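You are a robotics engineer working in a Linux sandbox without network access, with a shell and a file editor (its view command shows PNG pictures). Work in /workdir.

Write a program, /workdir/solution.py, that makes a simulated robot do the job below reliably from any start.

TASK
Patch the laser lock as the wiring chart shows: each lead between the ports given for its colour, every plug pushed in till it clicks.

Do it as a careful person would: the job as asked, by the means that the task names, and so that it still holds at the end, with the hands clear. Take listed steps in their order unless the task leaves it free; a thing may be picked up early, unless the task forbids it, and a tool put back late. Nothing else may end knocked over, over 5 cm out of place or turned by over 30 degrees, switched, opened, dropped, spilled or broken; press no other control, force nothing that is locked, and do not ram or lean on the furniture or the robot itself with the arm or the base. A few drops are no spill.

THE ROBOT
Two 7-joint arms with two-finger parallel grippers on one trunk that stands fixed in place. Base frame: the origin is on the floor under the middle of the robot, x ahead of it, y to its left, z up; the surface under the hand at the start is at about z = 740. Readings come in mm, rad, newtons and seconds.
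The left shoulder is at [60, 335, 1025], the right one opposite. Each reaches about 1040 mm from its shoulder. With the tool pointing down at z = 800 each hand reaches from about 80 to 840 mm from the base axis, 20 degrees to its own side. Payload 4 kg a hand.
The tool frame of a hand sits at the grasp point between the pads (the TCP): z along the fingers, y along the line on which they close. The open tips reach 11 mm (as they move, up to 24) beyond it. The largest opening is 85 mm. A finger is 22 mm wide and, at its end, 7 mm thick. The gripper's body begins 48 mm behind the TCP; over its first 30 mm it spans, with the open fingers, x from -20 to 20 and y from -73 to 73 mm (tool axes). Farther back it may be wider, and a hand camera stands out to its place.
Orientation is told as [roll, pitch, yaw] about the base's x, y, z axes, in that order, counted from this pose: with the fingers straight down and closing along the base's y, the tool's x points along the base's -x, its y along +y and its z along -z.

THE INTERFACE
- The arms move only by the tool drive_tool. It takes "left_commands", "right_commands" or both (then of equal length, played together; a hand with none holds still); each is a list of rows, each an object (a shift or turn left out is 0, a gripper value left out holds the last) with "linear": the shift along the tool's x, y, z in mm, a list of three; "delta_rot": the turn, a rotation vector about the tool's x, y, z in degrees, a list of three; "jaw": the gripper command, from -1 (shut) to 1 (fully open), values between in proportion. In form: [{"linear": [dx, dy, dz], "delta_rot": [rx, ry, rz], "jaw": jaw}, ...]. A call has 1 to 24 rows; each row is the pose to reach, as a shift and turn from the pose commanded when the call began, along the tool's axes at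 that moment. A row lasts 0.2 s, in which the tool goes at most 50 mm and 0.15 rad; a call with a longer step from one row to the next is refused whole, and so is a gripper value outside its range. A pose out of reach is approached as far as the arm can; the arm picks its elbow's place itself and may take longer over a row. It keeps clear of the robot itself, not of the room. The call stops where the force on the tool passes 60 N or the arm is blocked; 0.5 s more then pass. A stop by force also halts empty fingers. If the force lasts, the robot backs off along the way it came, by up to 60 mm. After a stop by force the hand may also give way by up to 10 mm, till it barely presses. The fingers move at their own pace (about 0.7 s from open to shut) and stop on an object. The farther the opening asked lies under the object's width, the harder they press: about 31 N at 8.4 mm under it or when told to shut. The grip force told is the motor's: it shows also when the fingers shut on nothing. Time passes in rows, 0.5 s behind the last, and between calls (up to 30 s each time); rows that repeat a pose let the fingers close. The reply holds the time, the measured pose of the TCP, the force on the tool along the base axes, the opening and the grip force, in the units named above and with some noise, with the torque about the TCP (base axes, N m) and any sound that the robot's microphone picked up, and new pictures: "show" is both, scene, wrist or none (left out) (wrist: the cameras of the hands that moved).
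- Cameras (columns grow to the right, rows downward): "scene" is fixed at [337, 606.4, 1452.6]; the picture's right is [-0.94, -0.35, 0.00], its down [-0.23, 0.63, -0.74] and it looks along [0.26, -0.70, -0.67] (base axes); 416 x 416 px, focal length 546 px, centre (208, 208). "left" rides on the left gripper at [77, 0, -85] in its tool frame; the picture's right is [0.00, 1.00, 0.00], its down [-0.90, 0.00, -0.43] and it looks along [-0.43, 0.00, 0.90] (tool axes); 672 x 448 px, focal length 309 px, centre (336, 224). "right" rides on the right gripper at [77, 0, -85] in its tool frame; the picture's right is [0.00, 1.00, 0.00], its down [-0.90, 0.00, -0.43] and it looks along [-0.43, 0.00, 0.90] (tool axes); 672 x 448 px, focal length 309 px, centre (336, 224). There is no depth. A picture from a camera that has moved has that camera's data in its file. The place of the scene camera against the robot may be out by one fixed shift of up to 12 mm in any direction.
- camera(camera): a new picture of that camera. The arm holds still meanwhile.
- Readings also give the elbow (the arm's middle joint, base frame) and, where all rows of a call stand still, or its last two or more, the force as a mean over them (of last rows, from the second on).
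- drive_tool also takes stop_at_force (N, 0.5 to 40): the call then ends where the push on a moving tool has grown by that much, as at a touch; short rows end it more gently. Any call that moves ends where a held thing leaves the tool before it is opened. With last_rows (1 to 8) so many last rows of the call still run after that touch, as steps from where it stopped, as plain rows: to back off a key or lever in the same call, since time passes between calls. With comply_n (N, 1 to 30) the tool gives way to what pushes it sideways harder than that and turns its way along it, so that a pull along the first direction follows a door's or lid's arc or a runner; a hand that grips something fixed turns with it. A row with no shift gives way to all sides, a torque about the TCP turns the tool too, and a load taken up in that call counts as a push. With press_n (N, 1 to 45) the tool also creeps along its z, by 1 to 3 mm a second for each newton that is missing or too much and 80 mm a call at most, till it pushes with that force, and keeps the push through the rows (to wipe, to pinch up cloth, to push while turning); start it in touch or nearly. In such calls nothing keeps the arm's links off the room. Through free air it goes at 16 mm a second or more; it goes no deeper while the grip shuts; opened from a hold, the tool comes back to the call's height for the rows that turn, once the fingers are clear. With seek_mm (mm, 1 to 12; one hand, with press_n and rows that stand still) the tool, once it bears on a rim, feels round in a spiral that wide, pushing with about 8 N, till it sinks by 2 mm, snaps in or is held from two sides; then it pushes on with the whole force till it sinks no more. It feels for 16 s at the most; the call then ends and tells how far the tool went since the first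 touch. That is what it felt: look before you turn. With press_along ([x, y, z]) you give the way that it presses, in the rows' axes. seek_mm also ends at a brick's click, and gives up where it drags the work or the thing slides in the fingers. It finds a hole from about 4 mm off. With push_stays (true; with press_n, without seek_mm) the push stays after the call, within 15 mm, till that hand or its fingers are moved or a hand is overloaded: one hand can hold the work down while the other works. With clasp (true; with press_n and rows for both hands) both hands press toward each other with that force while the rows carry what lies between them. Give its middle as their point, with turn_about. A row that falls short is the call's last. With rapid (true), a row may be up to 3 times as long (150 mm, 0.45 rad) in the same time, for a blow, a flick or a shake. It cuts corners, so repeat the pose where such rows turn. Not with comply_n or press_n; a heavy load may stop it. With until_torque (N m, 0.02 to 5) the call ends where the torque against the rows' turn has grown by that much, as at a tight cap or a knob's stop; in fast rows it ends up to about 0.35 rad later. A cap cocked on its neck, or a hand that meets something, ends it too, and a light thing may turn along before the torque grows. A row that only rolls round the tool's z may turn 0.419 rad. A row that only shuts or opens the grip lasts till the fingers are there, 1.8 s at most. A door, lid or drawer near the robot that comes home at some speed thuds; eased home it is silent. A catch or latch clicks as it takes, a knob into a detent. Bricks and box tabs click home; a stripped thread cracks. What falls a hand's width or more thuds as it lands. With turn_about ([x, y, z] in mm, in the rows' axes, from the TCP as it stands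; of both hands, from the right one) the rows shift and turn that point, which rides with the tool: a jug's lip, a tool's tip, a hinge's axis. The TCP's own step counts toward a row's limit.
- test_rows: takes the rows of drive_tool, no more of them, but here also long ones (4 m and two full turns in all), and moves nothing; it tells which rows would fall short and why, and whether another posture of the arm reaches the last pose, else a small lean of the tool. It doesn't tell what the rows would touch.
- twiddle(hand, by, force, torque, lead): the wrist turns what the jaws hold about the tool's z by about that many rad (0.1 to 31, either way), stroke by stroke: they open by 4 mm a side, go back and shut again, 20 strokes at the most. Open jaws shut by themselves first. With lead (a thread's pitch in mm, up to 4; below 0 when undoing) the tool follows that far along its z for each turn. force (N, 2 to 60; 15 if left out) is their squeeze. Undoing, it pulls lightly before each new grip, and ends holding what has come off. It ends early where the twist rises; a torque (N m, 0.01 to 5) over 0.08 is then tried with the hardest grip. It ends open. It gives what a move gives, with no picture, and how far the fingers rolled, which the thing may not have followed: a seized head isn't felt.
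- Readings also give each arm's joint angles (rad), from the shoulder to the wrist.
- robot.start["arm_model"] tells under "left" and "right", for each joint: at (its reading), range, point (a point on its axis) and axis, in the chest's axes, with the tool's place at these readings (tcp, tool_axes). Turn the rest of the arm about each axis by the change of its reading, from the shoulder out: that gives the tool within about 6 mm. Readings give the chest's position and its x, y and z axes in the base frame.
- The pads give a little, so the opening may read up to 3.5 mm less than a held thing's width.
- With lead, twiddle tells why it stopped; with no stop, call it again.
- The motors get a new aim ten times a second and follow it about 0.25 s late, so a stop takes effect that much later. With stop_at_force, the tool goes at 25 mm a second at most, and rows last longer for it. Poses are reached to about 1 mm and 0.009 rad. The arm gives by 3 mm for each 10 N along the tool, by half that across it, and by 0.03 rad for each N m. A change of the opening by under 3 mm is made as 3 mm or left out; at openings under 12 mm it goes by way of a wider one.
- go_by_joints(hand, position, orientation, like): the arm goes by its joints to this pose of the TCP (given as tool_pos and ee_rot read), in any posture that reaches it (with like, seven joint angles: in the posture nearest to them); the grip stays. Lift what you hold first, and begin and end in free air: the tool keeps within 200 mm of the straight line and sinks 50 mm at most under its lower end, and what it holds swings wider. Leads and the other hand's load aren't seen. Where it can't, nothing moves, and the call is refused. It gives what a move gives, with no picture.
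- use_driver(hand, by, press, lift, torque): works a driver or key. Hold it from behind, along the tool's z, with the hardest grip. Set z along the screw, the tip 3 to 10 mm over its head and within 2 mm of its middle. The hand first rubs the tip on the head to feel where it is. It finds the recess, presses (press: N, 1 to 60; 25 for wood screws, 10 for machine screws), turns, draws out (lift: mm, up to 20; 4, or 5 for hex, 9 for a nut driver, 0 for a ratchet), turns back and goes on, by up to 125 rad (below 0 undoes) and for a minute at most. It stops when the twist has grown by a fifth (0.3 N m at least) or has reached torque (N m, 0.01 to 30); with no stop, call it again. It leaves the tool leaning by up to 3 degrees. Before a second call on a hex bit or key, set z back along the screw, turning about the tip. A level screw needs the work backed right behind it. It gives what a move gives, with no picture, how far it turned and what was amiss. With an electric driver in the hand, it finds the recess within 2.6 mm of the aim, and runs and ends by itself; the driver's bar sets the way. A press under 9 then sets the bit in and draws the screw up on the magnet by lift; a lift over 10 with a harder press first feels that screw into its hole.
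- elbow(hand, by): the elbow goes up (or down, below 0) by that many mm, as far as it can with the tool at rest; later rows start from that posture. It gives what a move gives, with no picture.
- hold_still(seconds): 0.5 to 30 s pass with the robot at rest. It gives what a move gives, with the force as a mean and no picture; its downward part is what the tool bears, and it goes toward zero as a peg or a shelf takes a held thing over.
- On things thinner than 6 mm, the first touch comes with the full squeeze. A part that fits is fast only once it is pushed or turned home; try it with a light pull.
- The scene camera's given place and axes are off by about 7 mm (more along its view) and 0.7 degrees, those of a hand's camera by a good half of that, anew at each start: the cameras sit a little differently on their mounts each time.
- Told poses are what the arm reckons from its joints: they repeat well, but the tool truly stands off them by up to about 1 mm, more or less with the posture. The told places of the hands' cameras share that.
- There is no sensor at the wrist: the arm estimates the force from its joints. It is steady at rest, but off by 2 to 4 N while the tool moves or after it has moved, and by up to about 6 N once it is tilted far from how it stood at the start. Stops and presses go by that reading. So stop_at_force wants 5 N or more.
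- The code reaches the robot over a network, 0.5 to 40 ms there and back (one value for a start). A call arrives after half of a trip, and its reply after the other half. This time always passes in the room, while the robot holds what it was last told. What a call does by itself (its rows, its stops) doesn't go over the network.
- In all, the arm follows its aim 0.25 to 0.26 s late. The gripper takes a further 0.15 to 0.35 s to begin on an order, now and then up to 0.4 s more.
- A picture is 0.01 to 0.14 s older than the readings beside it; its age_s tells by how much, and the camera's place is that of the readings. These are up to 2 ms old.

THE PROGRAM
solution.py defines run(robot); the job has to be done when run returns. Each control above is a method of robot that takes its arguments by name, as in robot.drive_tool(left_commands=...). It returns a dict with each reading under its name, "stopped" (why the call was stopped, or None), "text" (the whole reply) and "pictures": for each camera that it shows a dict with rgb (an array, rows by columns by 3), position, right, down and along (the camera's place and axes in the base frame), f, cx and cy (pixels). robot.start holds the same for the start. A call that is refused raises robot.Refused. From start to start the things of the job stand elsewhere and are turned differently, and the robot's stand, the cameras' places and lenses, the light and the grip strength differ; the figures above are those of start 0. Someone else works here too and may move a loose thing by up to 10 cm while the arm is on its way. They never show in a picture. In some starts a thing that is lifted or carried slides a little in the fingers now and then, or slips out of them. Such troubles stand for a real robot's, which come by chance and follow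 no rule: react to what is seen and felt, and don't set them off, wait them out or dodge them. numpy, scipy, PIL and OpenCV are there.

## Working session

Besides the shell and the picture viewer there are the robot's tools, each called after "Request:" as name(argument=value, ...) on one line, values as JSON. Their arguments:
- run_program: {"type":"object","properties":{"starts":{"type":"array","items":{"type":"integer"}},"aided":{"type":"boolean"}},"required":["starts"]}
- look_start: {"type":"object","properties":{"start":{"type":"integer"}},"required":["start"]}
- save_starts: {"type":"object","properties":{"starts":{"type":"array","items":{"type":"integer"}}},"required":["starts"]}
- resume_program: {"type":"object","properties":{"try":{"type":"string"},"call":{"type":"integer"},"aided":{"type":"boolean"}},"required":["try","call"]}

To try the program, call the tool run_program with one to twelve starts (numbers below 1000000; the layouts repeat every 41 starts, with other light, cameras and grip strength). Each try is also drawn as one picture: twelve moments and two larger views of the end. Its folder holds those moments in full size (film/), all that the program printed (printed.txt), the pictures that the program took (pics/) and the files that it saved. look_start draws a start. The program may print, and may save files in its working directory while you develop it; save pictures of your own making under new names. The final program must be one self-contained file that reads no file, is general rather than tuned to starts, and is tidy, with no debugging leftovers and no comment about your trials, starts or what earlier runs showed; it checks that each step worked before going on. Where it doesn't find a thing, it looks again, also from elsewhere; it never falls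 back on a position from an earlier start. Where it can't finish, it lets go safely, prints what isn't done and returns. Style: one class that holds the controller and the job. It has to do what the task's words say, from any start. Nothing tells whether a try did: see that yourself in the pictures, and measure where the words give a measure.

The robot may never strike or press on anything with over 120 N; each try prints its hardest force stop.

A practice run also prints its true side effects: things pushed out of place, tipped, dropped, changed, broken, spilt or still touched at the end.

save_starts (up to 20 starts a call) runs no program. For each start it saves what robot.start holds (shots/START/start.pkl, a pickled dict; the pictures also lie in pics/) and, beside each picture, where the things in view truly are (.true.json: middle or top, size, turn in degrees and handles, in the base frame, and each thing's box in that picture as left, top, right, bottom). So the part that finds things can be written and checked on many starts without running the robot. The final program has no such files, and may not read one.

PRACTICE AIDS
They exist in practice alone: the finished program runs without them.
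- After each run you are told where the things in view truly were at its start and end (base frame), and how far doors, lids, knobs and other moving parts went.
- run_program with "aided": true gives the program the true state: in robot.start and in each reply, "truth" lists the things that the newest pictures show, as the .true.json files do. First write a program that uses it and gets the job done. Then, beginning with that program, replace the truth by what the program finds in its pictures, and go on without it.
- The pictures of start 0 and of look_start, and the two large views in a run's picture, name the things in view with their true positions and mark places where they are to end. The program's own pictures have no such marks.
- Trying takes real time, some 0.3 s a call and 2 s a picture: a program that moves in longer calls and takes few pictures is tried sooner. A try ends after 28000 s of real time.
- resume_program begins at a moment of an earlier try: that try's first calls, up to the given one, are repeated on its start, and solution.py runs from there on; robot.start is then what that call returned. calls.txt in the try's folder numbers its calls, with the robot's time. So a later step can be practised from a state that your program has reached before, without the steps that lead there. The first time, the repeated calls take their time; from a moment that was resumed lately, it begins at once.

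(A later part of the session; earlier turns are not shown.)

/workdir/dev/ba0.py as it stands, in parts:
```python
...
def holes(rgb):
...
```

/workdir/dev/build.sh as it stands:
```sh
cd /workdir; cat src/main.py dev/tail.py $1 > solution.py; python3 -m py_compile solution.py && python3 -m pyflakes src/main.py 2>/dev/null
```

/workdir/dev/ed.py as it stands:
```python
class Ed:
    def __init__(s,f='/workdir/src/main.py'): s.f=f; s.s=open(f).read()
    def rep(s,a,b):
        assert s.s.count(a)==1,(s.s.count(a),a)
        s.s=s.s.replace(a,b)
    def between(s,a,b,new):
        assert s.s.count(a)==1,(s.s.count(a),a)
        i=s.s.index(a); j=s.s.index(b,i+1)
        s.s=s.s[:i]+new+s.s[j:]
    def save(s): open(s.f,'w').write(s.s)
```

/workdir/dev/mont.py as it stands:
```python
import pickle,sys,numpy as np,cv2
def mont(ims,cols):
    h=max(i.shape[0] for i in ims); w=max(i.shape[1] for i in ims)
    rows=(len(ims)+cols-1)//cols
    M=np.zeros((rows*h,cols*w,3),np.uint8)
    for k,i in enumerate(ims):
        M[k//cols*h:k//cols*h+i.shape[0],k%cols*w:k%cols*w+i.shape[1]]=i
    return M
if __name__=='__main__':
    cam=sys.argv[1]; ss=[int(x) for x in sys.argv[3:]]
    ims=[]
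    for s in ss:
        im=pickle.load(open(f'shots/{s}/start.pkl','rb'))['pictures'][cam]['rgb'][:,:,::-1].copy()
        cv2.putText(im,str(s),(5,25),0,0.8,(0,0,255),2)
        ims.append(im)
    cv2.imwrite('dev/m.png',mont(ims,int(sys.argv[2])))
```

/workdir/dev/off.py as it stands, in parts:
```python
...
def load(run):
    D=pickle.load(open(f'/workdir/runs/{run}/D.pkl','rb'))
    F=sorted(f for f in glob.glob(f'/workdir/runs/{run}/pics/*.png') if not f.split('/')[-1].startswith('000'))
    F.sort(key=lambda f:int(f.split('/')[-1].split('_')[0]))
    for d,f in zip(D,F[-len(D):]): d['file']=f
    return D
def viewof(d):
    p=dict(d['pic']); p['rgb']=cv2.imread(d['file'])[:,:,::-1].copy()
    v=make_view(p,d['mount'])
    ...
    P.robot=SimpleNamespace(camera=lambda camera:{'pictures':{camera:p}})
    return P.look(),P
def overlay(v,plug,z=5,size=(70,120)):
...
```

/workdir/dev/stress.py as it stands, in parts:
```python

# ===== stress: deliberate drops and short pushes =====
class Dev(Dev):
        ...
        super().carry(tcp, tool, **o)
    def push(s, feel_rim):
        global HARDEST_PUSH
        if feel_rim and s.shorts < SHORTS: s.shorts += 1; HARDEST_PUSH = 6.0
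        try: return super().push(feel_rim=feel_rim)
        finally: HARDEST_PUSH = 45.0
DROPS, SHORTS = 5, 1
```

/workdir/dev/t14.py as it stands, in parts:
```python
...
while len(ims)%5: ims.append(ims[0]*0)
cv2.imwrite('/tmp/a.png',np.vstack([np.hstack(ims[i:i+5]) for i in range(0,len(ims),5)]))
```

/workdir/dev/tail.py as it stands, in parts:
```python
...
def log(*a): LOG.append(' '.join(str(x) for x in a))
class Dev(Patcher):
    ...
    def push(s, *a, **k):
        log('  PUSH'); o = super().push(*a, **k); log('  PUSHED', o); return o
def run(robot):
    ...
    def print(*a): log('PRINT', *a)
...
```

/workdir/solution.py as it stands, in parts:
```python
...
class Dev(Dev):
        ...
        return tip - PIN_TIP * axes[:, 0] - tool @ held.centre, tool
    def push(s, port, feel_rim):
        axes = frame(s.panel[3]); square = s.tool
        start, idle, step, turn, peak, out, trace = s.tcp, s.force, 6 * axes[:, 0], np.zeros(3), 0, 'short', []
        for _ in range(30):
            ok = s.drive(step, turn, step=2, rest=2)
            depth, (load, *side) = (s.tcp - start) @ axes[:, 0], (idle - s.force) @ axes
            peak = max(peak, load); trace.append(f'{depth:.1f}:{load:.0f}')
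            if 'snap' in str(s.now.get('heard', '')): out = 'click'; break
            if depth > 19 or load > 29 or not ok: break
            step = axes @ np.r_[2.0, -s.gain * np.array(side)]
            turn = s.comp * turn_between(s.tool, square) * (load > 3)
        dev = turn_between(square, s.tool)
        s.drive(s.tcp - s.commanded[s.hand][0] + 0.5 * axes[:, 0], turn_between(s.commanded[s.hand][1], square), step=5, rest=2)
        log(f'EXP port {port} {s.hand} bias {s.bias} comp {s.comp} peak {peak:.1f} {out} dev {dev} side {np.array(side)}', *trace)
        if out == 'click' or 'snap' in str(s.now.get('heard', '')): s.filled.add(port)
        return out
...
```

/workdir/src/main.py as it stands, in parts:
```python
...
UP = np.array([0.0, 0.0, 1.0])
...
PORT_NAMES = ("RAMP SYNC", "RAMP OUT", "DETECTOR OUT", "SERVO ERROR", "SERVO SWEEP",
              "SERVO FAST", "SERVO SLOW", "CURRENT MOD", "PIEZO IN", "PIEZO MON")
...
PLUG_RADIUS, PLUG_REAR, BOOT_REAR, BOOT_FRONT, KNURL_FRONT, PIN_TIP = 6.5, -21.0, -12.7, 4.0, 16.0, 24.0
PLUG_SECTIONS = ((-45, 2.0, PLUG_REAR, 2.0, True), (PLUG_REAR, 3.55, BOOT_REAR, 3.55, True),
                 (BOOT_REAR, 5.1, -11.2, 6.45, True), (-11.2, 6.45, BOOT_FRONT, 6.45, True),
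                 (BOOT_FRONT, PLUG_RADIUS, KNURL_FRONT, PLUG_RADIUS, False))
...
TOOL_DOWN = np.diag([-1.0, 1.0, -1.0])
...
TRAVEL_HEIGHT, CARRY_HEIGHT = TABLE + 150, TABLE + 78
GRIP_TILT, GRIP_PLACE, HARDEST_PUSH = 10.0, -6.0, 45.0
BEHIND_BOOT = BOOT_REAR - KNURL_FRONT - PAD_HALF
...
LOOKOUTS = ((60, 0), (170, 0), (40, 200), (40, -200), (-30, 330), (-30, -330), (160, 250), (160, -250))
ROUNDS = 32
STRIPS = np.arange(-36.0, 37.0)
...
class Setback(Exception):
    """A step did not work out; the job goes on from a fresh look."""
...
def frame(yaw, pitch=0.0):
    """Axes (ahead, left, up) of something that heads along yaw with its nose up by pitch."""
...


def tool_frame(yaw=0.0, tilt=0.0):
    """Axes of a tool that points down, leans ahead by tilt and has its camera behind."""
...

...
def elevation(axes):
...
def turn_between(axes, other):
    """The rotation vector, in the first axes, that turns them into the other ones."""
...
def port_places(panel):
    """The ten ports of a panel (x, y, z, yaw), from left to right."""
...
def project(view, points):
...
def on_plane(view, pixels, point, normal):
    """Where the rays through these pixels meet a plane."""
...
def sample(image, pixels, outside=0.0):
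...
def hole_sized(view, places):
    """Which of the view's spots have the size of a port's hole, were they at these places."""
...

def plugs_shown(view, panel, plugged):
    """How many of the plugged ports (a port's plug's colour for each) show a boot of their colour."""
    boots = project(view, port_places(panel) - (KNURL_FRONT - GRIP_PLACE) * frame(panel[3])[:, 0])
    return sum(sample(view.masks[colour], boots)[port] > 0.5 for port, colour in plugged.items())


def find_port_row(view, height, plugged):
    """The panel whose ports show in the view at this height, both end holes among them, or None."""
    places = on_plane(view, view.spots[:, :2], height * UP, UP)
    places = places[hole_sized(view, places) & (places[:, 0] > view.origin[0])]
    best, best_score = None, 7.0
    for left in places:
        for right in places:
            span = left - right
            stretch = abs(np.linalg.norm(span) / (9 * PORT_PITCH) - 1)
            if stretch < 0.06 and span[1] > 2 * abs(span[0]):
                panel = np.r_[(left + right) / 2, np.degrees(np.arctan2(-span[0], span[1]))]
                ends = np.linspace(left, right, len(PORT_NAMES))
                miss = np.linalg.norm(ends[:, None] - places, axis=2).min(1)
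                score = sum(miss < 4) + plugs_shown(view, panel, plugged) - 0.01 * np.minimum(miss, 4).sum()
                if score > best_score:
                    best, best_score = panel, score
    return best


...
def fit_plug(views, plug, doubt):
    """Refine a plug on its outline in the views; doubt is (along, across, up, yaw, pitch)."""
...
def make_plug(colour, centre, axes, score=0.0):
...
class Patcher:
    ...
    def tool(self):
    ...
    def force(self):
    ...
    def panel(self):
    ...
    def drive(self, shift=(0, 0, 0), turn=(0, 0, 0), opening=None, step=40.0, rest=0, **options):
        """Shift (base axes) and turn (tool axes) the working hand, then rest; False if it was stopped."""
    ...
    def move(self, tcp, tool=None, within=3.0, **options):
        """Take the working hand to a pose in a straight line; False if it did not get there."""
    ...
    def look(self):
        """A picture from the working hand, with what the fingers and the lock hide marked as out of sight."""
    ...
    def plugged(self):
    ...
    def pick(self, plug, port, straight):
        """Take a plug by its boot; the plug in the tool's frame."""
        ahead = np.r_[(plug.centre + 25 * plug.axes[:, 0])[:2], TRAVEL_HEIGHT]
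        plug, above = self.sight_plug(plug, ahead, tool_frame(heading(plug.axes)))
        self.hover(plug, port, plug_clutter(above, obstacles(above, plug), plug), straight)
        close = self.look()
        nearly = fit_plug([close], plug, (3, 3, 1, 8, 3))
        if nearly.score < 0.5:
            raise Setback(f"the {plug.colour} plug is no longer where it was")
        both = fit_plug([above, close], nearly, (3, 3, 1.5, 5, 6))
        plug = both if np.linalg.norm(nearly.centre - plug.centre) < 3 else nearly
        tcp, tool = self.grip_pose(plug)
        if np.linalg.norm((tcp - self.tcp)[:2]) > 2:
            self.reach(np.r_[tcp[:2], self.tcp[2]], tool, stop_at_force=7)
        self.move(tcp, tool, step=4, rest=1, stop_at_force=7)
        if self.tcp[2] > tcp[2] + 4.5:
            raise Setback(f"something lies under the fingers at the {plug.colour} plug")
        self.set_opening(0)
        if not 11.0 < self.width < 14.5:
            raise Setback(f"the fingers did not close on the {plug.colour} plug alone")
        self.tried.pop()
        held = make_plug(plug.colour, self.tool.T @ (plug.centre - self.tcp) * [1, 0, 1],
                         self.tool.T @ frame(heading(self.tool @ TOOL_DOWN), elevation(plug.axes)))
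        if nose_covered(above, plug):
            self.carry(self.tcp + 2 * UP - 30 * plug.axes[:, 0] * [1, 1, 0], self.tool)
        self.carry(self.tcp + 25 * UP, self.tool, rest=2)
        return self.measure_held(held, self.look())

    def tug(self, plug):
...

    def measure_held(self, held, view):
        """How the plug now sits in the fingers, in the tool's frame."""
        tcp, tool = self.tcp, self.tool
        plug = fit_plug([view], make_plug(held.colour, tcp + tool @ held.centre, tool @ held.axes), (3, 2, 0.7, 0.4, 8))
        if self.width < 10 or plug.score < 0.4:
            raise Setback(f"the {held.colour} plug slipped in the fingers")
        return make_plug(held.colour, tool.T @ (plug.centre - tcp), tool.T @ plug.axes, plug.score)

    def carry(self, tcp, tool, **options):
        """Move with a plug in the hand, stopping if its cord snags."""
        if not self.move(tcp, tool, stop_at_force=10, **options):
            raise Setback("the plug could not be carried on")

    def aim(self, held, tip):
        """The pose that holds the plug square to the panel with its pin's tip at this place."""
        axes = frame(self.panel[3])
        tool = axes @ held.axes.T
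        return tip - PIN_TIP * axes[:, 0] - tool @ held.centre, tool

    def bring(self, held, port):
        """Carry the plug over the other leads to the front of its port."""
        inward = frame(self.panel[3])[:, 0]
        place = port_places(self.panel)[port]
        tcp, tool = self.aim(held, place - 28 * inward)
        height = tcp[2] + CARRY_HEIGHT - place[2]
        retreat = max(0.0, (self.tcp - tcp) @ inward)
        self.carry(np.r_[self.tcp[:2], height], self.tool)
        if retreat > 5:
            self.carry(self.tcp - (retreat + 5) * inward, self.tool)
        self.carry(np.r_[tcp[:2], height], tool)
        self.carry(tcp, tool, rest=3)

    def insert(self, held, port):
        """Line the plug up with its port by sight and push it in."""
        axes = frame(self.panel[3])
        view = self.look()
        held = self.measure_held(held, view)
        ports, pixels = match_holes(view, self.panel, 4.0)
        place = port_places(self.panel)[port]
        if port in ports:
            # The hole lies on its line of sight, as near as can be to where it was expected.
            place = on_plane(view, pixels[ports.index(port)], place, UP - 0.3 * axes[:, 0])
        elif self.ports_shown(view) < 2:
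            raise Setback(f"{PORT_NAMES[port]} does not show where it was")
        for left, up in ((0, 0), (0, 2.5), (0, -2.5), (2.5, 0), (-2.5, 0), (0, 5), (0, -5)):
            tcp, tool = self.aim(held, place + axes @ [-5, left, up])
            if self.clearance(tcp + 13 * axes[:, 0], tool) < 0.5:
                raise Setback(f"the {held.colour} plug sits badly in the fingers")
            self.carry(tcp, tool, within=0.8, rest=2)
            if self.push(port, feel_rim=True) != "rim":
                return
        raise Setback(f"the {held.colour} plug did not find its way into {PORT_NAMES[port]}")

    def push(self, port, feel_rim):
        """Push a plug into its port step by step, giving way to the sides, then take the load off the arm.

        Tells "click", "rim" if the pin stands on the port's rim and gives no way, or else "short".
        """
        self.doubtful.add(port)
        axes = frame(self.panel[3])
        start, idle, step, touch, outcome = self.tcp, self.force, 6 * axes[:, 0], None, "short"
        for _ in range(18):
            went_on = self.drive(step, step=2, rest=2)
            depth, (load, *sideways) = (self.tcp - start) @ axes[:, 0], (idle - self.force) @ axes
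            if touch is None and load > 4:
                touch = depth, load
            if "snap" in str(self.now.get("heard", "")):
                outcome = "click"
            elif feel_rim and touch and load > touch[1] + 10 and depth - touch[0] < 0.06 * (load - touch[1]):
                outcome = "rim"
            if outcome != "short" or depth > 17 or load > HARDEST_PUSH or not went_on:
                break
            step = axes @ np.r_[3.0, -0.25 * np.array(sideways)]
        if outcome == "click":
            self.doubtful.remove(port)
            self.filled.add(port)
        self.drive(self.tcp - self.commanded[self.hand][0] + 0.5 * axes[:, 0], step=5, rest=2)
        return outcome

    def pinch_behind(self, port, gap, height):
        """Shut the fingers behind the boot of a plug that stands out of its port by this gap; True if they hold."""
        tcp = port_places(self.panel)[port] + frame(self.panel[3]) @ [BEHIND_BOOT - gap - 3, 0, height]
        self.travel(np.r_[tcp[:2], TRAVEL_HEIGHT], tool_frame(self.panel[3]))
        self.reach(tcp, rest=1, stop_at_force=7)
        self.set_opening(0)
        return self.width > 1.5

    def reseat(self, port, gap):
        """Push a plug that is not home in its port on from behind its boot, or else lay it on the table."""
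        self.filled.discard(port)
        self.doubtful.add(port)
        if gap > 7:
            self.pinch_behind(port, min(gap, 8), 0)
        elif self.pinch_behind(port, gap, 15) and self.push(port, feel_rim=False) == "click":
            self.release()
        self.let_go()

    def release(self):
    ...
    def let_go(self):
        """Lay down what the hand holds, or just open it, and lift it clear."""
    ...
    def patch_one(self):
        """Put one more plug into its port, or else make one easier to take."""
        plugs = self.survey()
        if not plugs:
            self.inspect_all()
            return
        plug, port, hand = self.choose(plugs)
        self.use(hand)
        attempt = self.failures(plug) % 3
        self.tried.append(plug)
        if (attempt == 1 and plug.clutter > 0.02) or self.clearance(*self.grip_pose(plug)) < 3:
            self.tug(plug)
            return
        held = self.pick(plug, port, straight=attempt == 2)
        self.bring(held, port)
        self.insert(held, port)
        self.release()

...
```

```bash
cd /workdir/dev; cat off.py; cat > h1.py <<'E'
"""cache the held-plug views (with truth) of aided runs"""
import re,glob,pickle
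from off import *
out=[]
for f in sorted(glob.glob('/workdir/runs/0*/log.txt')):
    run=f.split('/')[-2]
    if run[:3] not in ('011','013','026'): continue
    L=open(f).read().split('\n'); D={d['call']:d for d in load(run)}; call=None; k=0
    for l in L:
        m=re.match(r'\s+#(\d+) LOOK',l)
        if m: call=int(m[1])
        if l.startswith('CHOOSE'): k=0
        m=re.match(r'  HELD \[(.*?)\] tilt (\S+) prior \[(.*?)\] (\w+) \[(.*?)\] yaw (\S+) pitch (\S+) .*truth \[(.*?)\] yaw (\S+) tilt (\d+)',l)
        if m:
            d=D[call]; tc=np.array([float(x) for x in m[8].split(',')]); c=np.array([float(x) for x in m[5].split()])
            if np.linalg.norm(tc-c)<6 and not (out and out[-1]['call']==call):
                out.append(dict(run=run,call=call,k=k,d=d,colour=m[4],c=c,yaw=float(m[6]),pitch=float(m[7]),tc=tc,tp=int(m[10])-90,prior=np.array([float(x) for x in m[3].split()])))
            k+=1
pickle.dump(out,open('held.pkl','wb'))
import collections
g=collections.defaultdict(list)
for o in out: g[o['run'],o['colour'],min(o['k'],2)].append([o['pitch']-o['tp'],*(o['c']-o['tc'])])
for k,v in g.items(): print(k,len(v),np.mean(v,0).round(1))
E
python3 h1.py
```

```text
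import sys,pickle,glob,json
sys.path.insert(0,'/workdir/src'); sys.path.insert(0,'/workdir/dev')
from main import *
from mont import mont
np.set_printoptions(suppress=True,precision=1,linewidth=200)
def load(run):
    D=pickle.load(open(f'/workdir/runs/{run}/D.pkl','rb'))
    F=sorted(f for f in glob.glob(f'/workdir/runs/{run}/pics/*.png') if not f.split('/')[-1].startswith('000'))
    F.sort(key=lambda f:int(f.split('/')[-1].split('_')[0]))
    for d,f in zip(D,F[-len(D):]): d['file']=f
    return D
def viewof(d):
    p=dict(d['pic']); p['rgb']=cv2.imread(d['file'])[:,:,::-1].copy()
    v=make_view(p,d['mount'])
    P=Patcher.__new__(Patcher); P.hand=d['hand']; P.filled=d['filled']; P.panels={} if d['panel'] is None else {d['hand']:d['panel']}; P.mounts={d['hand']:d['mount']}
    P.now={d['hand']+'_tool_pos':d['tool'][0],d['hand']+'_ee_rot':Rotation.from_matrix(d['tool'][1]@TOOL_DOWN).as_euler('xyz'),d['hand']+'_width':d['width']}
    P.robot=SimpleNamespace(camera=lambda camera:{'pictures':{camera:p}})
    return P.look(),P
def overlay(v,plug,z=5,size=(70,120)):
    size=np.array(size); corner=np.round(project(v,plug.centre-8*plug.axes[:,0])-size/2).astype(int)
    im=cv2.getRectSubPix(v.rgb[:,:,::-1].copy(),tuple(size),tuple(corner+(size-1)/2))
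    cov=coverage(v,plug.colour,corner,size); dr=draw_plug(v,plug.centre,plug.axes,corner,size)
    up=lambda a:cv2.resize(a,None,fx=z,fy=z,interpolation=cv2.INTER_CUBIC)
    a=up(im); b=up((np.dstack([cov]*3)*255).astype(np.uint8))
    cs,_=cv2.findContours((up(dr)>.5).astype(np.uint8),cv2.RETR_LIST,cv2.CHAIN_APPROX_NONE)
    for x in(a,b): cv2.drawContours(x,cs,-1,(255,0,255),1)
    return np.hstack([a,b])[::-1,::-1].copy()
('011_start1', 'yellow', 0) 2 [-2.1 -1.4  1.9  1.6]
('011_start1', 'yellow', 1) 2 [-1.7 -1.2  1.3  1.6]
('011_start1', 'blue', 0) 2 [1.  0.5 1.8 0.7]
('011_start1', 'blue', 1) 2 [1.8 0.7 1.7 0. ]
('011_start1', 'red', 0) 2 [-0.2 -0.8  0.2  0.1]
('011_start1', 'red', 1) 2 [ 0.8 -0.6  0.4 -0.2]
('011_start1', 'green', 0) 2 [-0.2 -0.8 -0.6 -1.9]
('011_start1', 'green', 1) 2 [ 1.6  0.1 -0.8 -2.1]
('011_start4', 'red', 0) 2 [-0.2  0.3 -0.3 -1.1]
('011_start4', 'red', 1) 2 [ 1.2  0.8  0.3 -1.6]
('011_start4', 'green', 0) 2 [ 0.3  0.4  0.6 -1.1]
('011_start4', 'green', 1) 2 [ 1.4  0.7  0.6 -1.4]
('011_start4', 'yellow', 0) 2 [-1.1 -0.5  0.9  0.1]
('011_start4', 'yellow', 1) 2 [-0.8 -0.7  0.5  0. ]
('011_start4', 'blue', 0) 2 [ 1.3  0.1  0.3 -1.6]
('011_start4', 'blue', 1) 2 [ 3.4  1.   0.2 -2.1]
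('013_start14', 'red', 0) 3 [-0.6  0.1 -0.5 -1.3]
('013_start14', 'red', 1) 2 [ 0.6  0.8 -0.6 -1.8]
('013_start14', 'green', 0) 5 [-2.3 -0.3  1.3 -0.1]
('013_start14', 'yellow', 0) 3 [-1.3 -0.7  1.3  0.3]
('013_start14', 'green', 1) 2 [ 1.4  0.8  1.  -0.9]
('013_start14', 'yellow', 1) 2 [-1.  -1.1  1.  -0.1]
('013_start14', 'blue', 0) 2 [ 0.   0.4  2.3 -0.3]
('013_start14', 'blue', 1) 2 [ 2.   0.7  1.9 -0.5]
('013_start3', 'red', 0) 3 [ 0.  -1.6  0.  -1. ]
('013_start3', 'red', 1) 2 [ 1.3 -1.2  0.4 -1.8]
('013_start3', 'blue', 0) 4 [ 0.9 -0.5 -0.9 -1.1]
('013_start3', 'yellow', 0) 4 [-0.3 -1.8 -1.4 -0.1]
('013_start3', 'green', 0) 3 [-1.2 -1.6  0.7 -0.6]
('013_start3', 'green', 1) 2 [ 0.1 -2.   0.6 -1.2]
('013_start3', 'yellow', 1) 2 [-0.6 -1.6 -0.6 -0.6]
('013_start3', 'blue', 1) 2 [ 2.   0.6 -0.8 -1.7]
('013_start6', 'blue', 0) 4 [-0.3 -1.3 -2.3 -0.9]
('013_start6', 'blue', 1) 2 [ 0.5 -1.3 -1.5 -1.3]
('013_start6', 'yellow', 0) 5 [-1.6 -2.2  0.  -0.4]
('013_start6', 'yellow', 1) 3 [ 1.3 -1.7 -1.2 -0.7]
('013_start6', 'green', 0) 3 [-1.9 -1.8  0.1 -0.3]
('013_start6', 'green', 1) 2 [-1.  -1.7  0.1 -0.4]
('013_start6', 'red', 0) 2 [-2.  -1.4 -1.8 -0.4]
('013_start6', 'red', 1) 2 [ 0.6 -0.3 -1.2 -1.2]
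('026_start20', 'red', 0) 2 [-0.8 -0.2  0.6 -1.4]
('026_start20', 'red', 1) 2 [ 1.8  1.2  0.7 -2.1]
('026_start20', 'red', 2) 19 [ 4.1  2.   0.4 -3.8]
('026_start20', 'green', 0) 1 [-0.5 -1.1  0.4 -1.6]
('026_start20', 'green', 1) 1 [ 2.6  0.4  0.7 -2.4]
('026_start20', 'green', 2) 30 [ 1.7  1.1  0.5 -2.2]
('026_start22', 'blue', 0) 6 [ 1.3 -1.7  0.4 -2.5]
('026_start22', 'blue', 1) 5 [ 2.7 -0.9  0.3 -3.2]
('026_start22', 'blue', 2) 66 [ 5.2  1.   0.6 -4.6]
('026_start22', 'yellow', 0) 2 [-1.  -3.4  0.5 -1.3]
('026_start22', 'yellow', 1) 1 [ 0.7 -2.8  0.2 -1.5]
('026_start22', 'yellow', 2) 30 [ 3.1 -1.   0.7 -2.9]
('026_start26', 'yellow', 0) 1 [-0.4 -2.1 -1.3 -0.9]
('026_start26', 'yellow', 1) 1 [ 2.1 -0.6 -1.6 -1.1]
('026_start26', 'yellow', 2) 26 [ 3.7  2.5 -1.5 -3. ]
('026_start26', 'green', 0) 1 [-0.2 -1.2 -1.1 -0.5]
('026_start26', 'green', 1) 1 [ 2.   1.3 -1.2 -1.1]
('026_start26', 'green', 2) 25 [ 4.8  3.5 -1.2 -3. ]
```

```bash
cd /workdir/dev; cat > h2.py <<'E'
from off import *
H=pickle.load(open('held.pkl','rb')); ims=[]; seen=set()
for o in H:
    key=(o['run'],o['colour'],o['k'])
    if o['run'][:3]=='026' and o['k']<2 and key not in seen and len(ims)<12:
        seen.add(key); v,P=viewof(o['d'])
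        p=make_plug(o['colour'],o['c'],frame(o['yaw'],o['pitch']))
        im=overlay(v,p,z=3,size=(64,110)); cv2.putText(im,f"{o['run'][9:]} k{o['k']} e{o['pitch']} t{o['tp']}",(4,16),0,.5,(255,255,255),2); ims.append(im)
cv2.imwrite('/tmp/a.png',np.vstack([np.hstack(ims[i:i+4]) for i in range(0,12,4)]))
E
python3 h2.py
```

```text
(no output)
```

View /tmp/a.png

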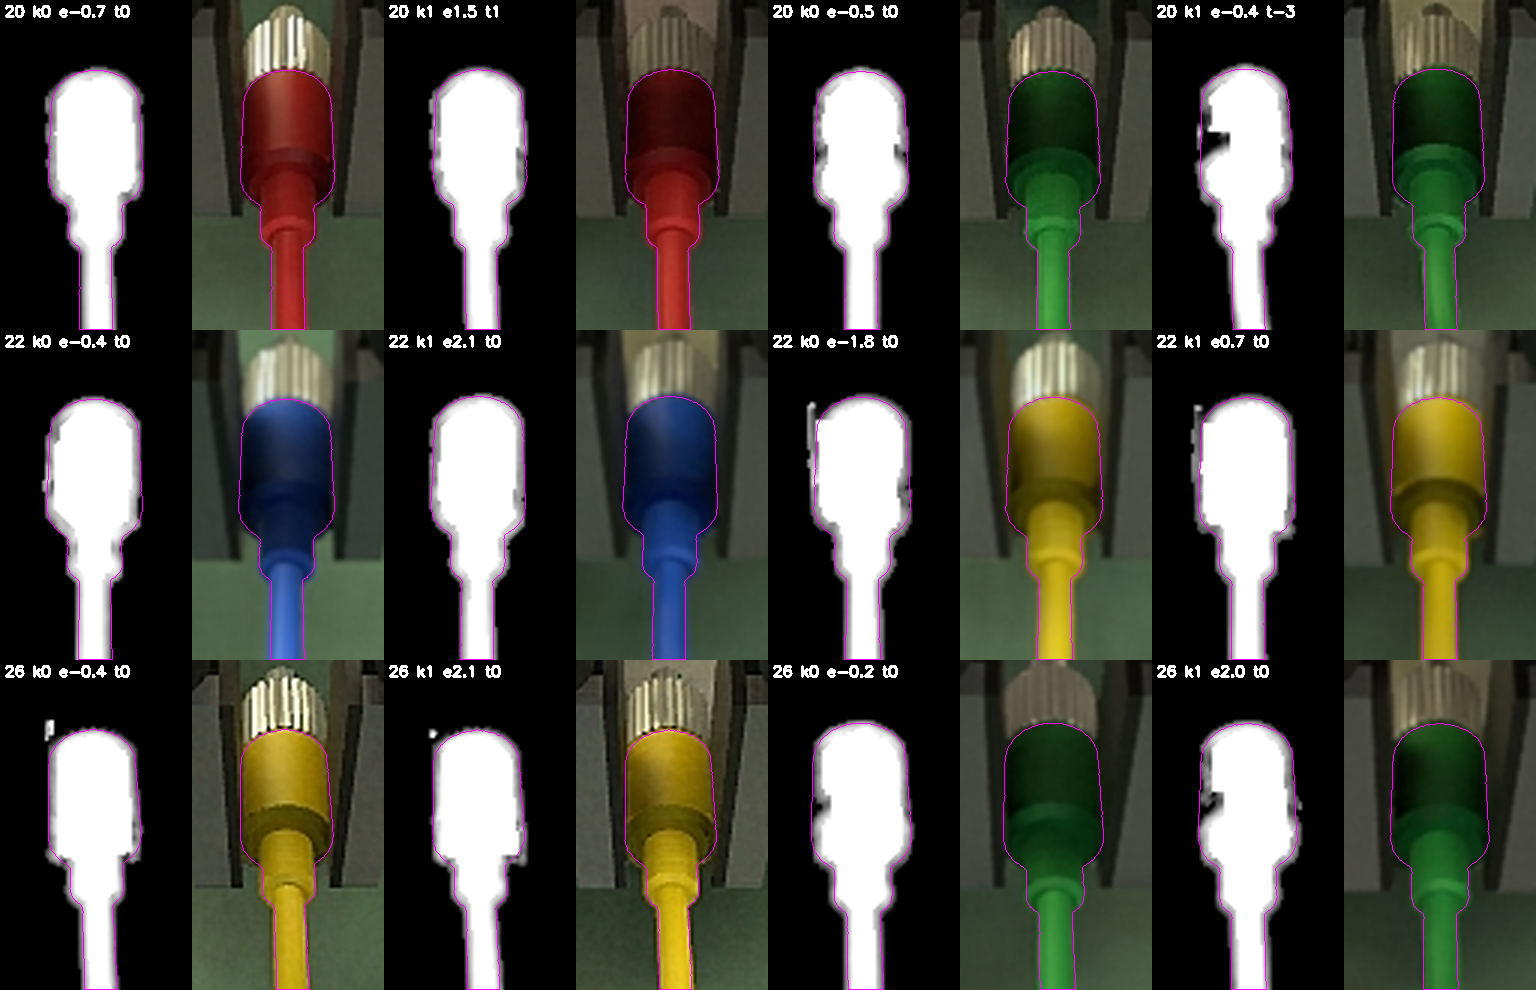

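```bash
cd /workdir/dev; cat > h3.py <<'E'
from off import *
import main, itertools
from multiprocessing import Pool
H=pickle.load(open('held.pkl','rb'))
base=None
for o in H:
    if o['k']==0: base=o['prior'].copy()
    o['base']=base
H=[o for i,o in enumerate(H) if o['k']<2 or (o['run'][:3]=='026' and i%3==0)]
S0=main.PLUG_SECTIONS
VAR=[(sh,d) for sh in (0,0.15,0.3,0.45) for d in ((3,2,.7,.4,8),(3,2,.35,.4,8),(1.5,2,.35,.4,8))]
def one(o):
    v,P=viewof(o['d']); tcp,tool=o['d']['tool']; out=[]
    for sh,doubt in VAR:
        main.PLUG_SECTIONS=tuple((a,r0-sh*(r0>6),b,r1-sh*(r1>6),c) for a,r0,b,r1,c in S0)
        p=fit_plug([v],make_plug(o['colour'],tcp+tool@o['base'],tool@TOOL_DOWN@frame(0,-10)),doubt)
        tip=p.centre+24*p.axes[:,0]-(o['tc']+24*frame(o['yaw'],o['tp'])[:,0])
        out.append([elevation(p.axes)-o['tp'],*(p.centre-o['tc']),tip[2]])
    return out
if __name__=='__main__':
    R=np.array(Pool(8).map(one,H)); pickle.dump((H,R),open('/tmp/h3.pkl','wb'))
    k=np.array([o['k'] for o in H]); run=np.array([o['run'] for o in H])
    for i,var in enumerate(VAR):
        s=''
        for sel in (k==0,k==1,k>1):
            r=R[sel,i]; tz=np.concatenate([r[run[sel]==u,4]-R[(run==u)&(k==0),i,4].mean() for u in set(run[sel])])
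            s+=f" | n{sel.sum()} pitch {r[:,0].mean():5.1f} sd {r[:,0].std():.1f} z {r[:,3].mean():4.1f} tip {r[:,4].mean():4.1f} sd {r[:,4].std():.1f}"
        print(var,s)
E
nproc; time python3 h3.py
```

```text
2
(0, (3, 2, 0.7, 0.4, 8))  | n70 pitch  -0.4 sd 1.3 z -1.1 tip -1.2 sd 0.8 | n52 pitch   0.3 sd 1.4 z -1.1 tip -0.9 sd 0.7 | n63 pitch   0.4 sd 2.0 z -1.2 tip -1.0 sd 0.8
(0, (3, 2, 0.35, 0.4, 8))  | n70 pitch  -1.6 sd 1.2 z -0.3 tip -1.0 sd 0.8 | n52 pitch  -0.9 sd 1.3 z -0.4 tip -0.7 sd 0.8 | n63 pitch  -0.6 sd 2.2 z -0.5 tip -0.7 sd 0.9
(0, (1.5, 2, 0.35, 0.4, 8))  | n70 pitch  -1.7 sd 1.2 z -0.3 tip -1.0 sd 0.8 | n52 pitch  -1.0 sd 1.3 z -0.3 tip -0.8 sd 0.8 | n63 pitch  -0.3 sd 2.2 z -0.5 tip -0.7 sd 0.9
(0.15, (3, 2, 0.7, 0.4, 8))  | n70 pitch   0.1 sd 1.3 z -0.7 tip -0.6 sd 0.8 | n52 pitch   0.8 sd 1.4 z -0.7 tip -0.4 sd 0.7 | n63 pitch   1.1 sd 2.1 z -0.8 tip -0.4 sd 0.8
(0.15, (3, 2, 0.35, 0.4, 8))  | n70 pitch  -0.5 sd 1.3 z -0.2 tip -0.4 sd 0.8 | n52 pitch   0.0 sd 1.3 z -0.2 tip -0.2 sd 0.7 | n63 pitch   0.3 sd 2.3 z -0.4 tip -0.2 sd 0.8
(0.15, (1.5, 2, 0.35, 0.4, 8))  | n70 pitch  -0.6 sd 1.2 z -0.2 tip -0.5 sd 0.8 | n52 pitch  -0.1 sd 1.3 z -0.2 tip -0.2 sd 0.8 | n63 pitch   0.7 sd 2.4 z -0.4 tip -0.1 sd 0.9
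(0.3, (3, 2, 0.7, 0.4, 8))  | n70 pitch   0.7 sd 1.5 z -0.3 tip -0.0 sd 0.8 | n52 pitch   1.3 sd 1.5 z -0.4 tip  0.2 sd 0.7 | n63 pitch   1.7 sd 1.8 z -0.5 tip  0.2 sd 0.7
(0.3, (3, 2, 0.35, 0.4, 8))  | n70 pitch   0.3 sd 1.4 z -0.1 tip  0.0 sd 0.8 | n52 pitch   0.9 sd 1.3 z -0.1 tip  0.3 sd 0.8 | n63 pitch   1.3 sd 2.1 z -0.2 tip  0.3 sd 0.8
(0.3, (1.5, 2, 0.35, 0.4, 8))  | n70 pitch   0.2 sd 1.3 z -0.1 tip  0.0 sd 0.8 | n52 pitch   0.8 sd 1.4 z -0.1 tip  0.2 sd 0.8 | n63 pitch   1.7 sd 2.4 z -0.3 tip  0.4 sd 0.9
(0.45, (3, 2, 0.7, 0.4, 8))  | n70 pitch   1.3 sd 1.5 z -0.0 tip  0.5 sd 0.8 | n52 pitch   1.9 sd 1.4 z -0.0 tip  0.8 sd 0.7 | n63 pitch   2.3 sd 1.9 z -0.2 tip  0.8 sd 0.8
(0.45, (3, 2, 0.35, 0.4, 8))  | n70 pitch   1.3 sd 1.4 z -0.0 tip  0.5 sd 0.8 | n52 pitch   1.8 sd 1.3 z -0.0 tip  0.8 sd 0.7 | n63 pitch   2.3 sd 2.1 z -0.1 tip  0.8 sd 0.8
(0.45, (1.5, 2, 0.35, 0.4, 8))  | n70 pitch   1.2 sd 1.4 z  0.0 tip  0.5 sd 0.8 | n52 pitch   1.8 sd 1.4 z  0.0 tip  0.8 sd 0.7 | n63 pitch   2.6 sd 2.2 z -0.2 tip  0.9 sd 0.8
real	0m58.613s
user	1m52.980s
sys	0m1.799s
```

```bash
cd /workdir/dev; cat > h4.py <<'E'
from off import *
D=load('025_start22'); d=[d for d in D if d['tag']=='find_panel'][-1]; v,P=viewof(d)
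im=v.rgb[:,:,::-1].copy(); W={1:'yellow',4:'yellow',2:'blue',3:'blue',5:'green',7:'green',6:'red',8:'red'}
pl=on_plane(v,v.spots[:,:2],d['panel'][2]*UP,UP); ok=hole_sized(v,pl)
f=find_port_row(v,d['panel'][2],W); print(d['panel'],f,plugs_shown(v,f,W),plugs_shown(v,d['panel'],W))
im=cv2.resize(im,None,fx=2,fy=2,interpolation=cv2.INTER_CUBIC)
for s,k in zip(v.spots,ok): cv2.circle(im,(int(2*s[0]),int(2*s[1])),9,(0,255,0) if k else (0,0,255),1)
for p in project(v,port_places(f)): cv2.drawMarker(im,(int(2*p[0]),int(2*p[1])),(255,0,255),0,8)
for p in project(v,port_places(d['panel'])): cv2.drawMarker(im,(int(2*p[0]),int(2*p[1])),(255,255,0),1,8)
cv2.imwrite('/tmp/a.png',im[::-1,::-1])
E
python3 h4.py
```

```text
[506.6 -30.1 782.2   0.9] [493.3 -30.6 782.2   4.8] 8 8
```

View /tmp/a.png

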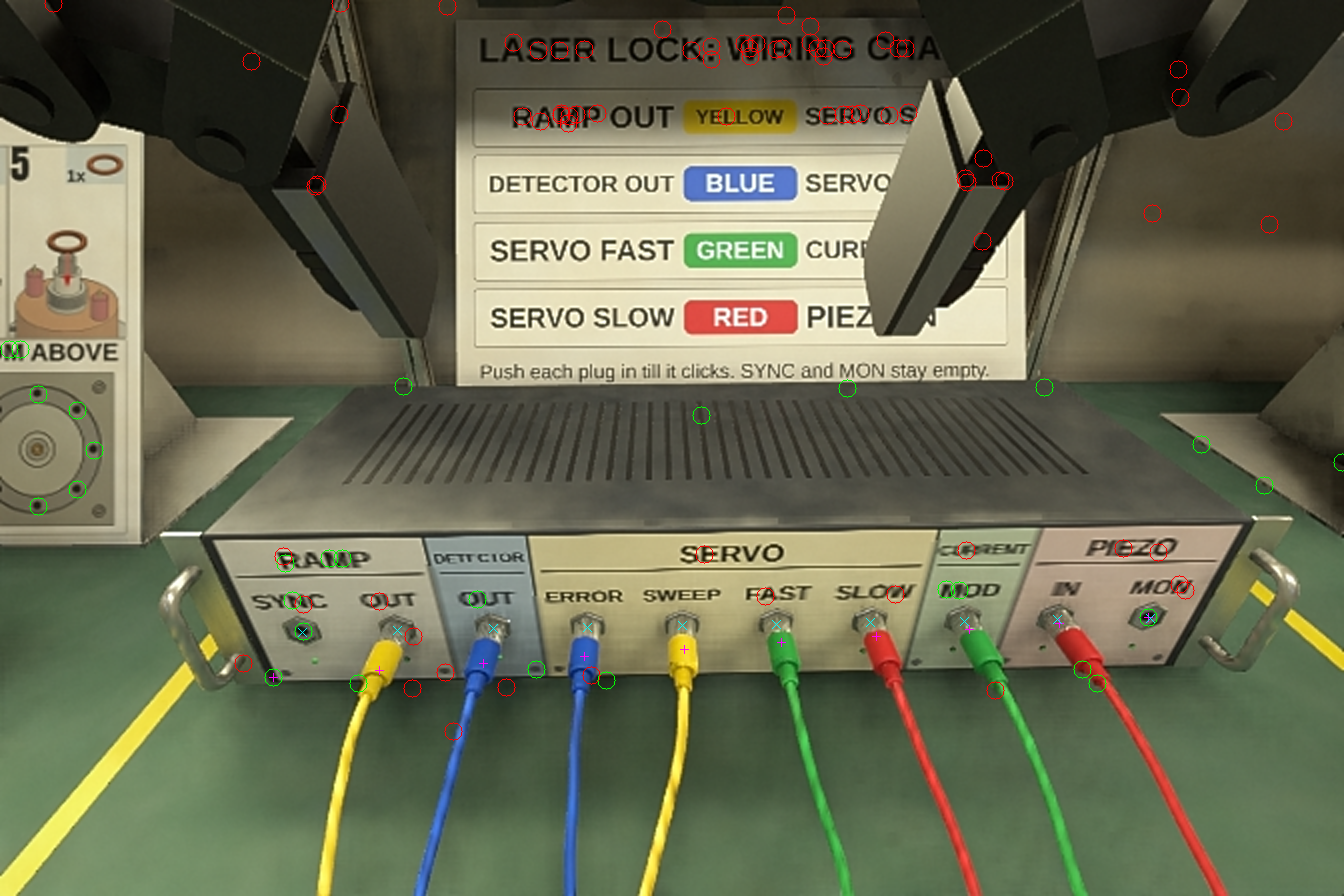

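```bash
cd /workdir; cp src/main.py src/v6.py; python3 - <<'E'
import sys; sys.path.insert(0,'dev')
from ed import Ed
e=Ed()
e.between('def plugs_shown(','def find_port_row(','''def plugs_shown(view, panel, plugged):
    """How many of the plugged ports (given with their colours) show a boot of their colour, as a sum of shares."""
    patch = np.array([(t - KNURL_FRONT, v, 0) for t in (-10, -4, 1) for v in (-4, 0, 4)]) @ frame(panel[3]).T
    boots = project(view, port_places(panel)[:, None] + patch)
    return sum(min(1.0, 1.3 * sample(view.masks[colour], boots[port]).mean()) for port, colour in plugged.items())


''')
e.rep('''                ends = np.linspace(left, right, len(PORT_NAMES))
                miss = np.linalg.norm(ends[:, None] - places, axis=2).min(1)
                score = sum(miss < 4) + plugs_shown(view, panel, plugged) - 0.01 * np.minimum(miss, 4).sum()
''','''                holes = np.delete(np.linspace(left, right, len(PORT_NAMES)), list(plugged), axis=0)
                miss = np.linalg.norm(holes[:, None] - places, axis=2).min(1)
                score = sum(miss < 4) + plugs_shown(view, panel, plugged) - 0.01 * np.minimum(miss, 4).sum() - 10 * stretch
''')
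e.rep("(BOOT_REAR, 5.1, -11.2, 6.45, True), (-11.2, 6.45, BOOT_FRONT, 6.45, True)","(BOOT_REAR, 5.1, -11.2, 6.3, True), (-11.2, 6.3, BOOT_FRONT, 6.3, True)")
e.rep('GRIP_TILT, GRIP_PLACE, HARDEST_PUSH = 10.0, -6.0, 45.0','GRIP_TILT, GRIP_PLACE, WRIST_GIVE, HARDEST_PUSH = 10.0, -6.0, 1.5, 29.0')
e.rep('''        """Take a plug by its boot; the plug in the tool's frame."""''','''        """Take a plug by its boot and lift it; the plug as it was gripped, in the tool's frame."""''')
e.rep('''        held = make_plug(plug.colour, self.tool.T @ (plug.centre - self.tcp) * [1, 0, 1],
                         self.tool.T''','''        gripped = make_plug(plug.colour, self.tool.T @ (plug.centre - self.tcp) * [1, 0, 1],
                            self.tool.T''')
e.rep('''        return self.measure_held(held, self.look())
''','''        return gripped
''')
e.between('    def measure_held(','    def carry(','''    def measure_held(self, gripped, view):
        """How a plug that was gripped so sits in the fingers now, in the tool's frame."""
        tcp, tool = self.tcp, self.tool
        plug = make_plug(gripped.colour, tcp + tool @ gripped.centre, tool @ gripped.axes)
        plug = fit_plug([view], plug, (3, 2, 0.35, 0.4, 8))
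        if self.width < 10 or plug.score < 0.4:
            raise Setback(f"the {plug.colour} plug slipped in the fingers")
        return make_plug(plug.colour, tool.T @ (plug.centre - tcp), tool.T @ plug.axes, plug.score)

''')
e.rep('''        """The pose that holds the plug square to the panel with its pin's tip at this place."""
        axes = frame(self.panel[3])
''','''        """The pose that holds the plug's tip at this place, its nose up by as much as the wrist gives in a push."""
        axes = frame(self.panel[3], WRIST_GIVE)
''')
e.rep('''    def bring(self, held, port):
        """Carry the plug over the other leads to the front of its port."""
''','''    def bring(self, gripped, port):
        """Carry the plug over the other leads to the front of its port."""
        held = self.measure_held(gripped, self.look())
''')
e.rep('    def insert(self, held, port):','    def insert(self, gripped, port):')
e.rep('        held = self.measure_held(held, view)\n','        held = self.measure_held(gripped, view)\n')
e.rep('''        held = self.pick(plug, port, straight=attempt == 2)
        self.bring(held, port)
        self.insert(held, port)
''','''        gripped = self.pick(plug, port, straight=attempt == 2)
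        self.bring(gripped, port)
        self.insert(gripped, port)
''')
e.rep('''            if self.push(port, feel_rim=True) != "rim":
                return
''','''            if self.push(port, feel_rim=True):
                return
''')
e.between('    def push(self, port, feel_rim):','    def pinch_behind(','''    def listen(self, port):
        """Count the port as filled if its click came with the last move."""
        if "snap" in str(self.now.get("heard", "")):
            self.doubtful.discard(port)
            self.filled.add(port)

    def push(self, port, feel_rim):
        """Push a plug into its port step by step, giving way to the sides; False if its pin stands on the rim.

        A pin that binds is rocked up and down.  At the end the load is taken off the arm.
        """
        self.doubtful.add(port)
        axes = frame(self.panel[3])
        start, square, idle = self.tcp, self.commanded[self.hand][1], self.force
        step, rock, touch, on_rim = 6 * axes[:, 0], 0.0, None, False
        for _ in range(18):
            tool = square @ Rotation.from_rotvec([0, rock, 0], degrees=True).as_matrix()
            went_on = self.drive(step, turn_between(self.commanded[self.hand][1], tool), step=2, rest=2)
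            self.listen(port)
            depth, (load, *sideways) = (self.tcp - start) @ axes[:, 0], (idle - self.force) @ axes
            if touch is None and load > 4:
                touch = depth, load
            if port in self.filled or depth > 17 or load > HARDEST_PUSH or not went_on:
                break
            on_rim = feel_rim and not rock and touch and load > touch[1] + 10 and depth - touch[0] < 0.06 * (load - touch[1])
            if on_rim:
                break
            if load > 19:
                rock = ROCK if rock >= 0 else -ROCK
            step = axes @ np.r_[3.0, -0.1 * np.array(sideways)]
        self.drive(self.tcp - self.commanded[self.hand][0] + 0.5 * axes[:, 0], step=5, rest=2)
        self.listen(port)
        return not on_rim

''')
e.rep('ROUNDS = 32','ROCK = -3.0\nROUNDS = 32')
e.rep('''        elif self.pinch_behind(port, gap, 15) and self.push(port, feel_rim=False) == "click":
            self.release()
        self.let_go()
''','''        elif self.pinch_behind(port, gap, 15):
            self.push(port, feel_rim=False)
        if port in self.filled:
            self.release()
        else:
            self.let_go()
''')
e.save()
t=Ed('/workdir/dev/tail.py')
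t.rep("log('  PUSH'); o = super().push(*a, **k); log('  PUSHED', o); return o","log('  PUSH'); o = super().push(*a, **k); log('  PUSHED', 'click' if a[0] in s.filled else 'short' if o else 'rim'); return o")
t.save()
t=Ed('/workdir/dev/stress.py')
t.rep("def push(s, feel_rim):","def push(s, port, feel_rim):"); t.rep("super().push(feel_rim=feel_rim)","super().push(port, feel_rim=feel_rim)"); t.rep("HARDEST_PUSH = 45.0","HARDEST_PUSH = 29.0"); t.save()
E
bash dev/build.sh; cd dev; python3 - <<'E'
from off import *
t=tool_frame(0,10); t2=t@Rotation.from_rotvec([0,-3,0],degrees=True).as_matrix(); print('rock -3 gives tilt',elevation(t2@TOOL_DOWN))
E
cat > h5.py <<'E'
from off import *
from multiprocessing import Pool
W={1:'yellow',4:'yellow',2:'blue',3:'blue',5:'green',7:'green',6:'red',8:'red'}
J=[(r.split('/')[-1],d) for r in sorted(glob.glob('/workdir/runs/02[0-5]*')+glob.glob('/workdir/runs/019*')) for d in load(r.split('/')[-1]) if d['tag']=='find_panel' and d['panel'] is not None and d['call']>26]
def one(j):
    r,d=j; v,P=viewof(d); w={p:W[p] for p in d['filled']}
    f=find_port_row(v,d['panel'][2],w)
    return r,d['call'],len(w),None if f is None else np.linalg.norm(port_places(f)-port_places(d['panel']),axis=1).max(),plugs_shown(v,d['panel'],w)
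if __name__=='__main__':
    R=Pool(2).map(one,J); print(len(R))
    for r in R:
        if r[3] is None or r[3]>2.5 or r[4]<r[2]-0.8: print(r)
E
time python3 h5.py
```

```text
rock -3 gives tilt 13.0
279
('019_start11', 437, 6, np.float64(29.090772477304103), np.float32(1.0643941))
('024_start26', 240, 7, np.float64(7.973966664201045), np.float32(6.769006))
('024_start26', 300, 8, np.float64(17.934306862125116), np.float32(6.573019))
('024_start26', 323, 8, np.float64(25.436268751677673), np.float32(5.1614385))
real	0m14.273s
user	0m24.564s
sys	0m2.341s
```

```bash
cd /workdir; cat > /tmp/r.py <<'E'
# ===== experiment: click force against pitch bias and rocking =====
class Dev(Dev):
    n = 0; k = 0
    def drive(s, *a, **k):
        o = super().drive(*a, **k); s.peak = max(getattr(s, 'peak', 0), -s.force[0]); return o
    def insert(s, gripped, port):
        global ROCK, WRIST_GIVE
        s.n += 1
        plan = [(1.5, -3), (-3, -3), (6, -3), (-3, 0), (6, 0)]
        if s.n % 2 == 0: plan = [plan[i] for i in (0, 4, 3, 2, 1)]
        for WRIST_GIVE, ROCK in plan:
            s.peak = 0; super().insert(gripped, port)
            log(f'EXP port {port} bias {WRIST_GIVE} rock {ROCK} peak {s.peak:.1f} {"click" if port in s.filled else "short"} dev ')
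            s.drive(-30 * frame(s.panel[3])[:, 0], step=4, rest=2)
            s.filled.discard(port); WRIST_GIVE, ROCK = 1.5, -3
            held = s.measure_held(gripped, s.look())
            s.carry(*s.aim(held, port_places(s.panel)[port] - 28 * frame(s.panel[3])[:, 0]), rest=3)
        super().insert(gripped, port)
    def patch_one(s):
        global ROUNDS
        if s.n >= 4: s.filled = set(s.wired); s.inspect_all = lambda: True; return
        super().patch_one()
E
bash dev/build.sh /tmp/r.py
```

```text
(no output)
```

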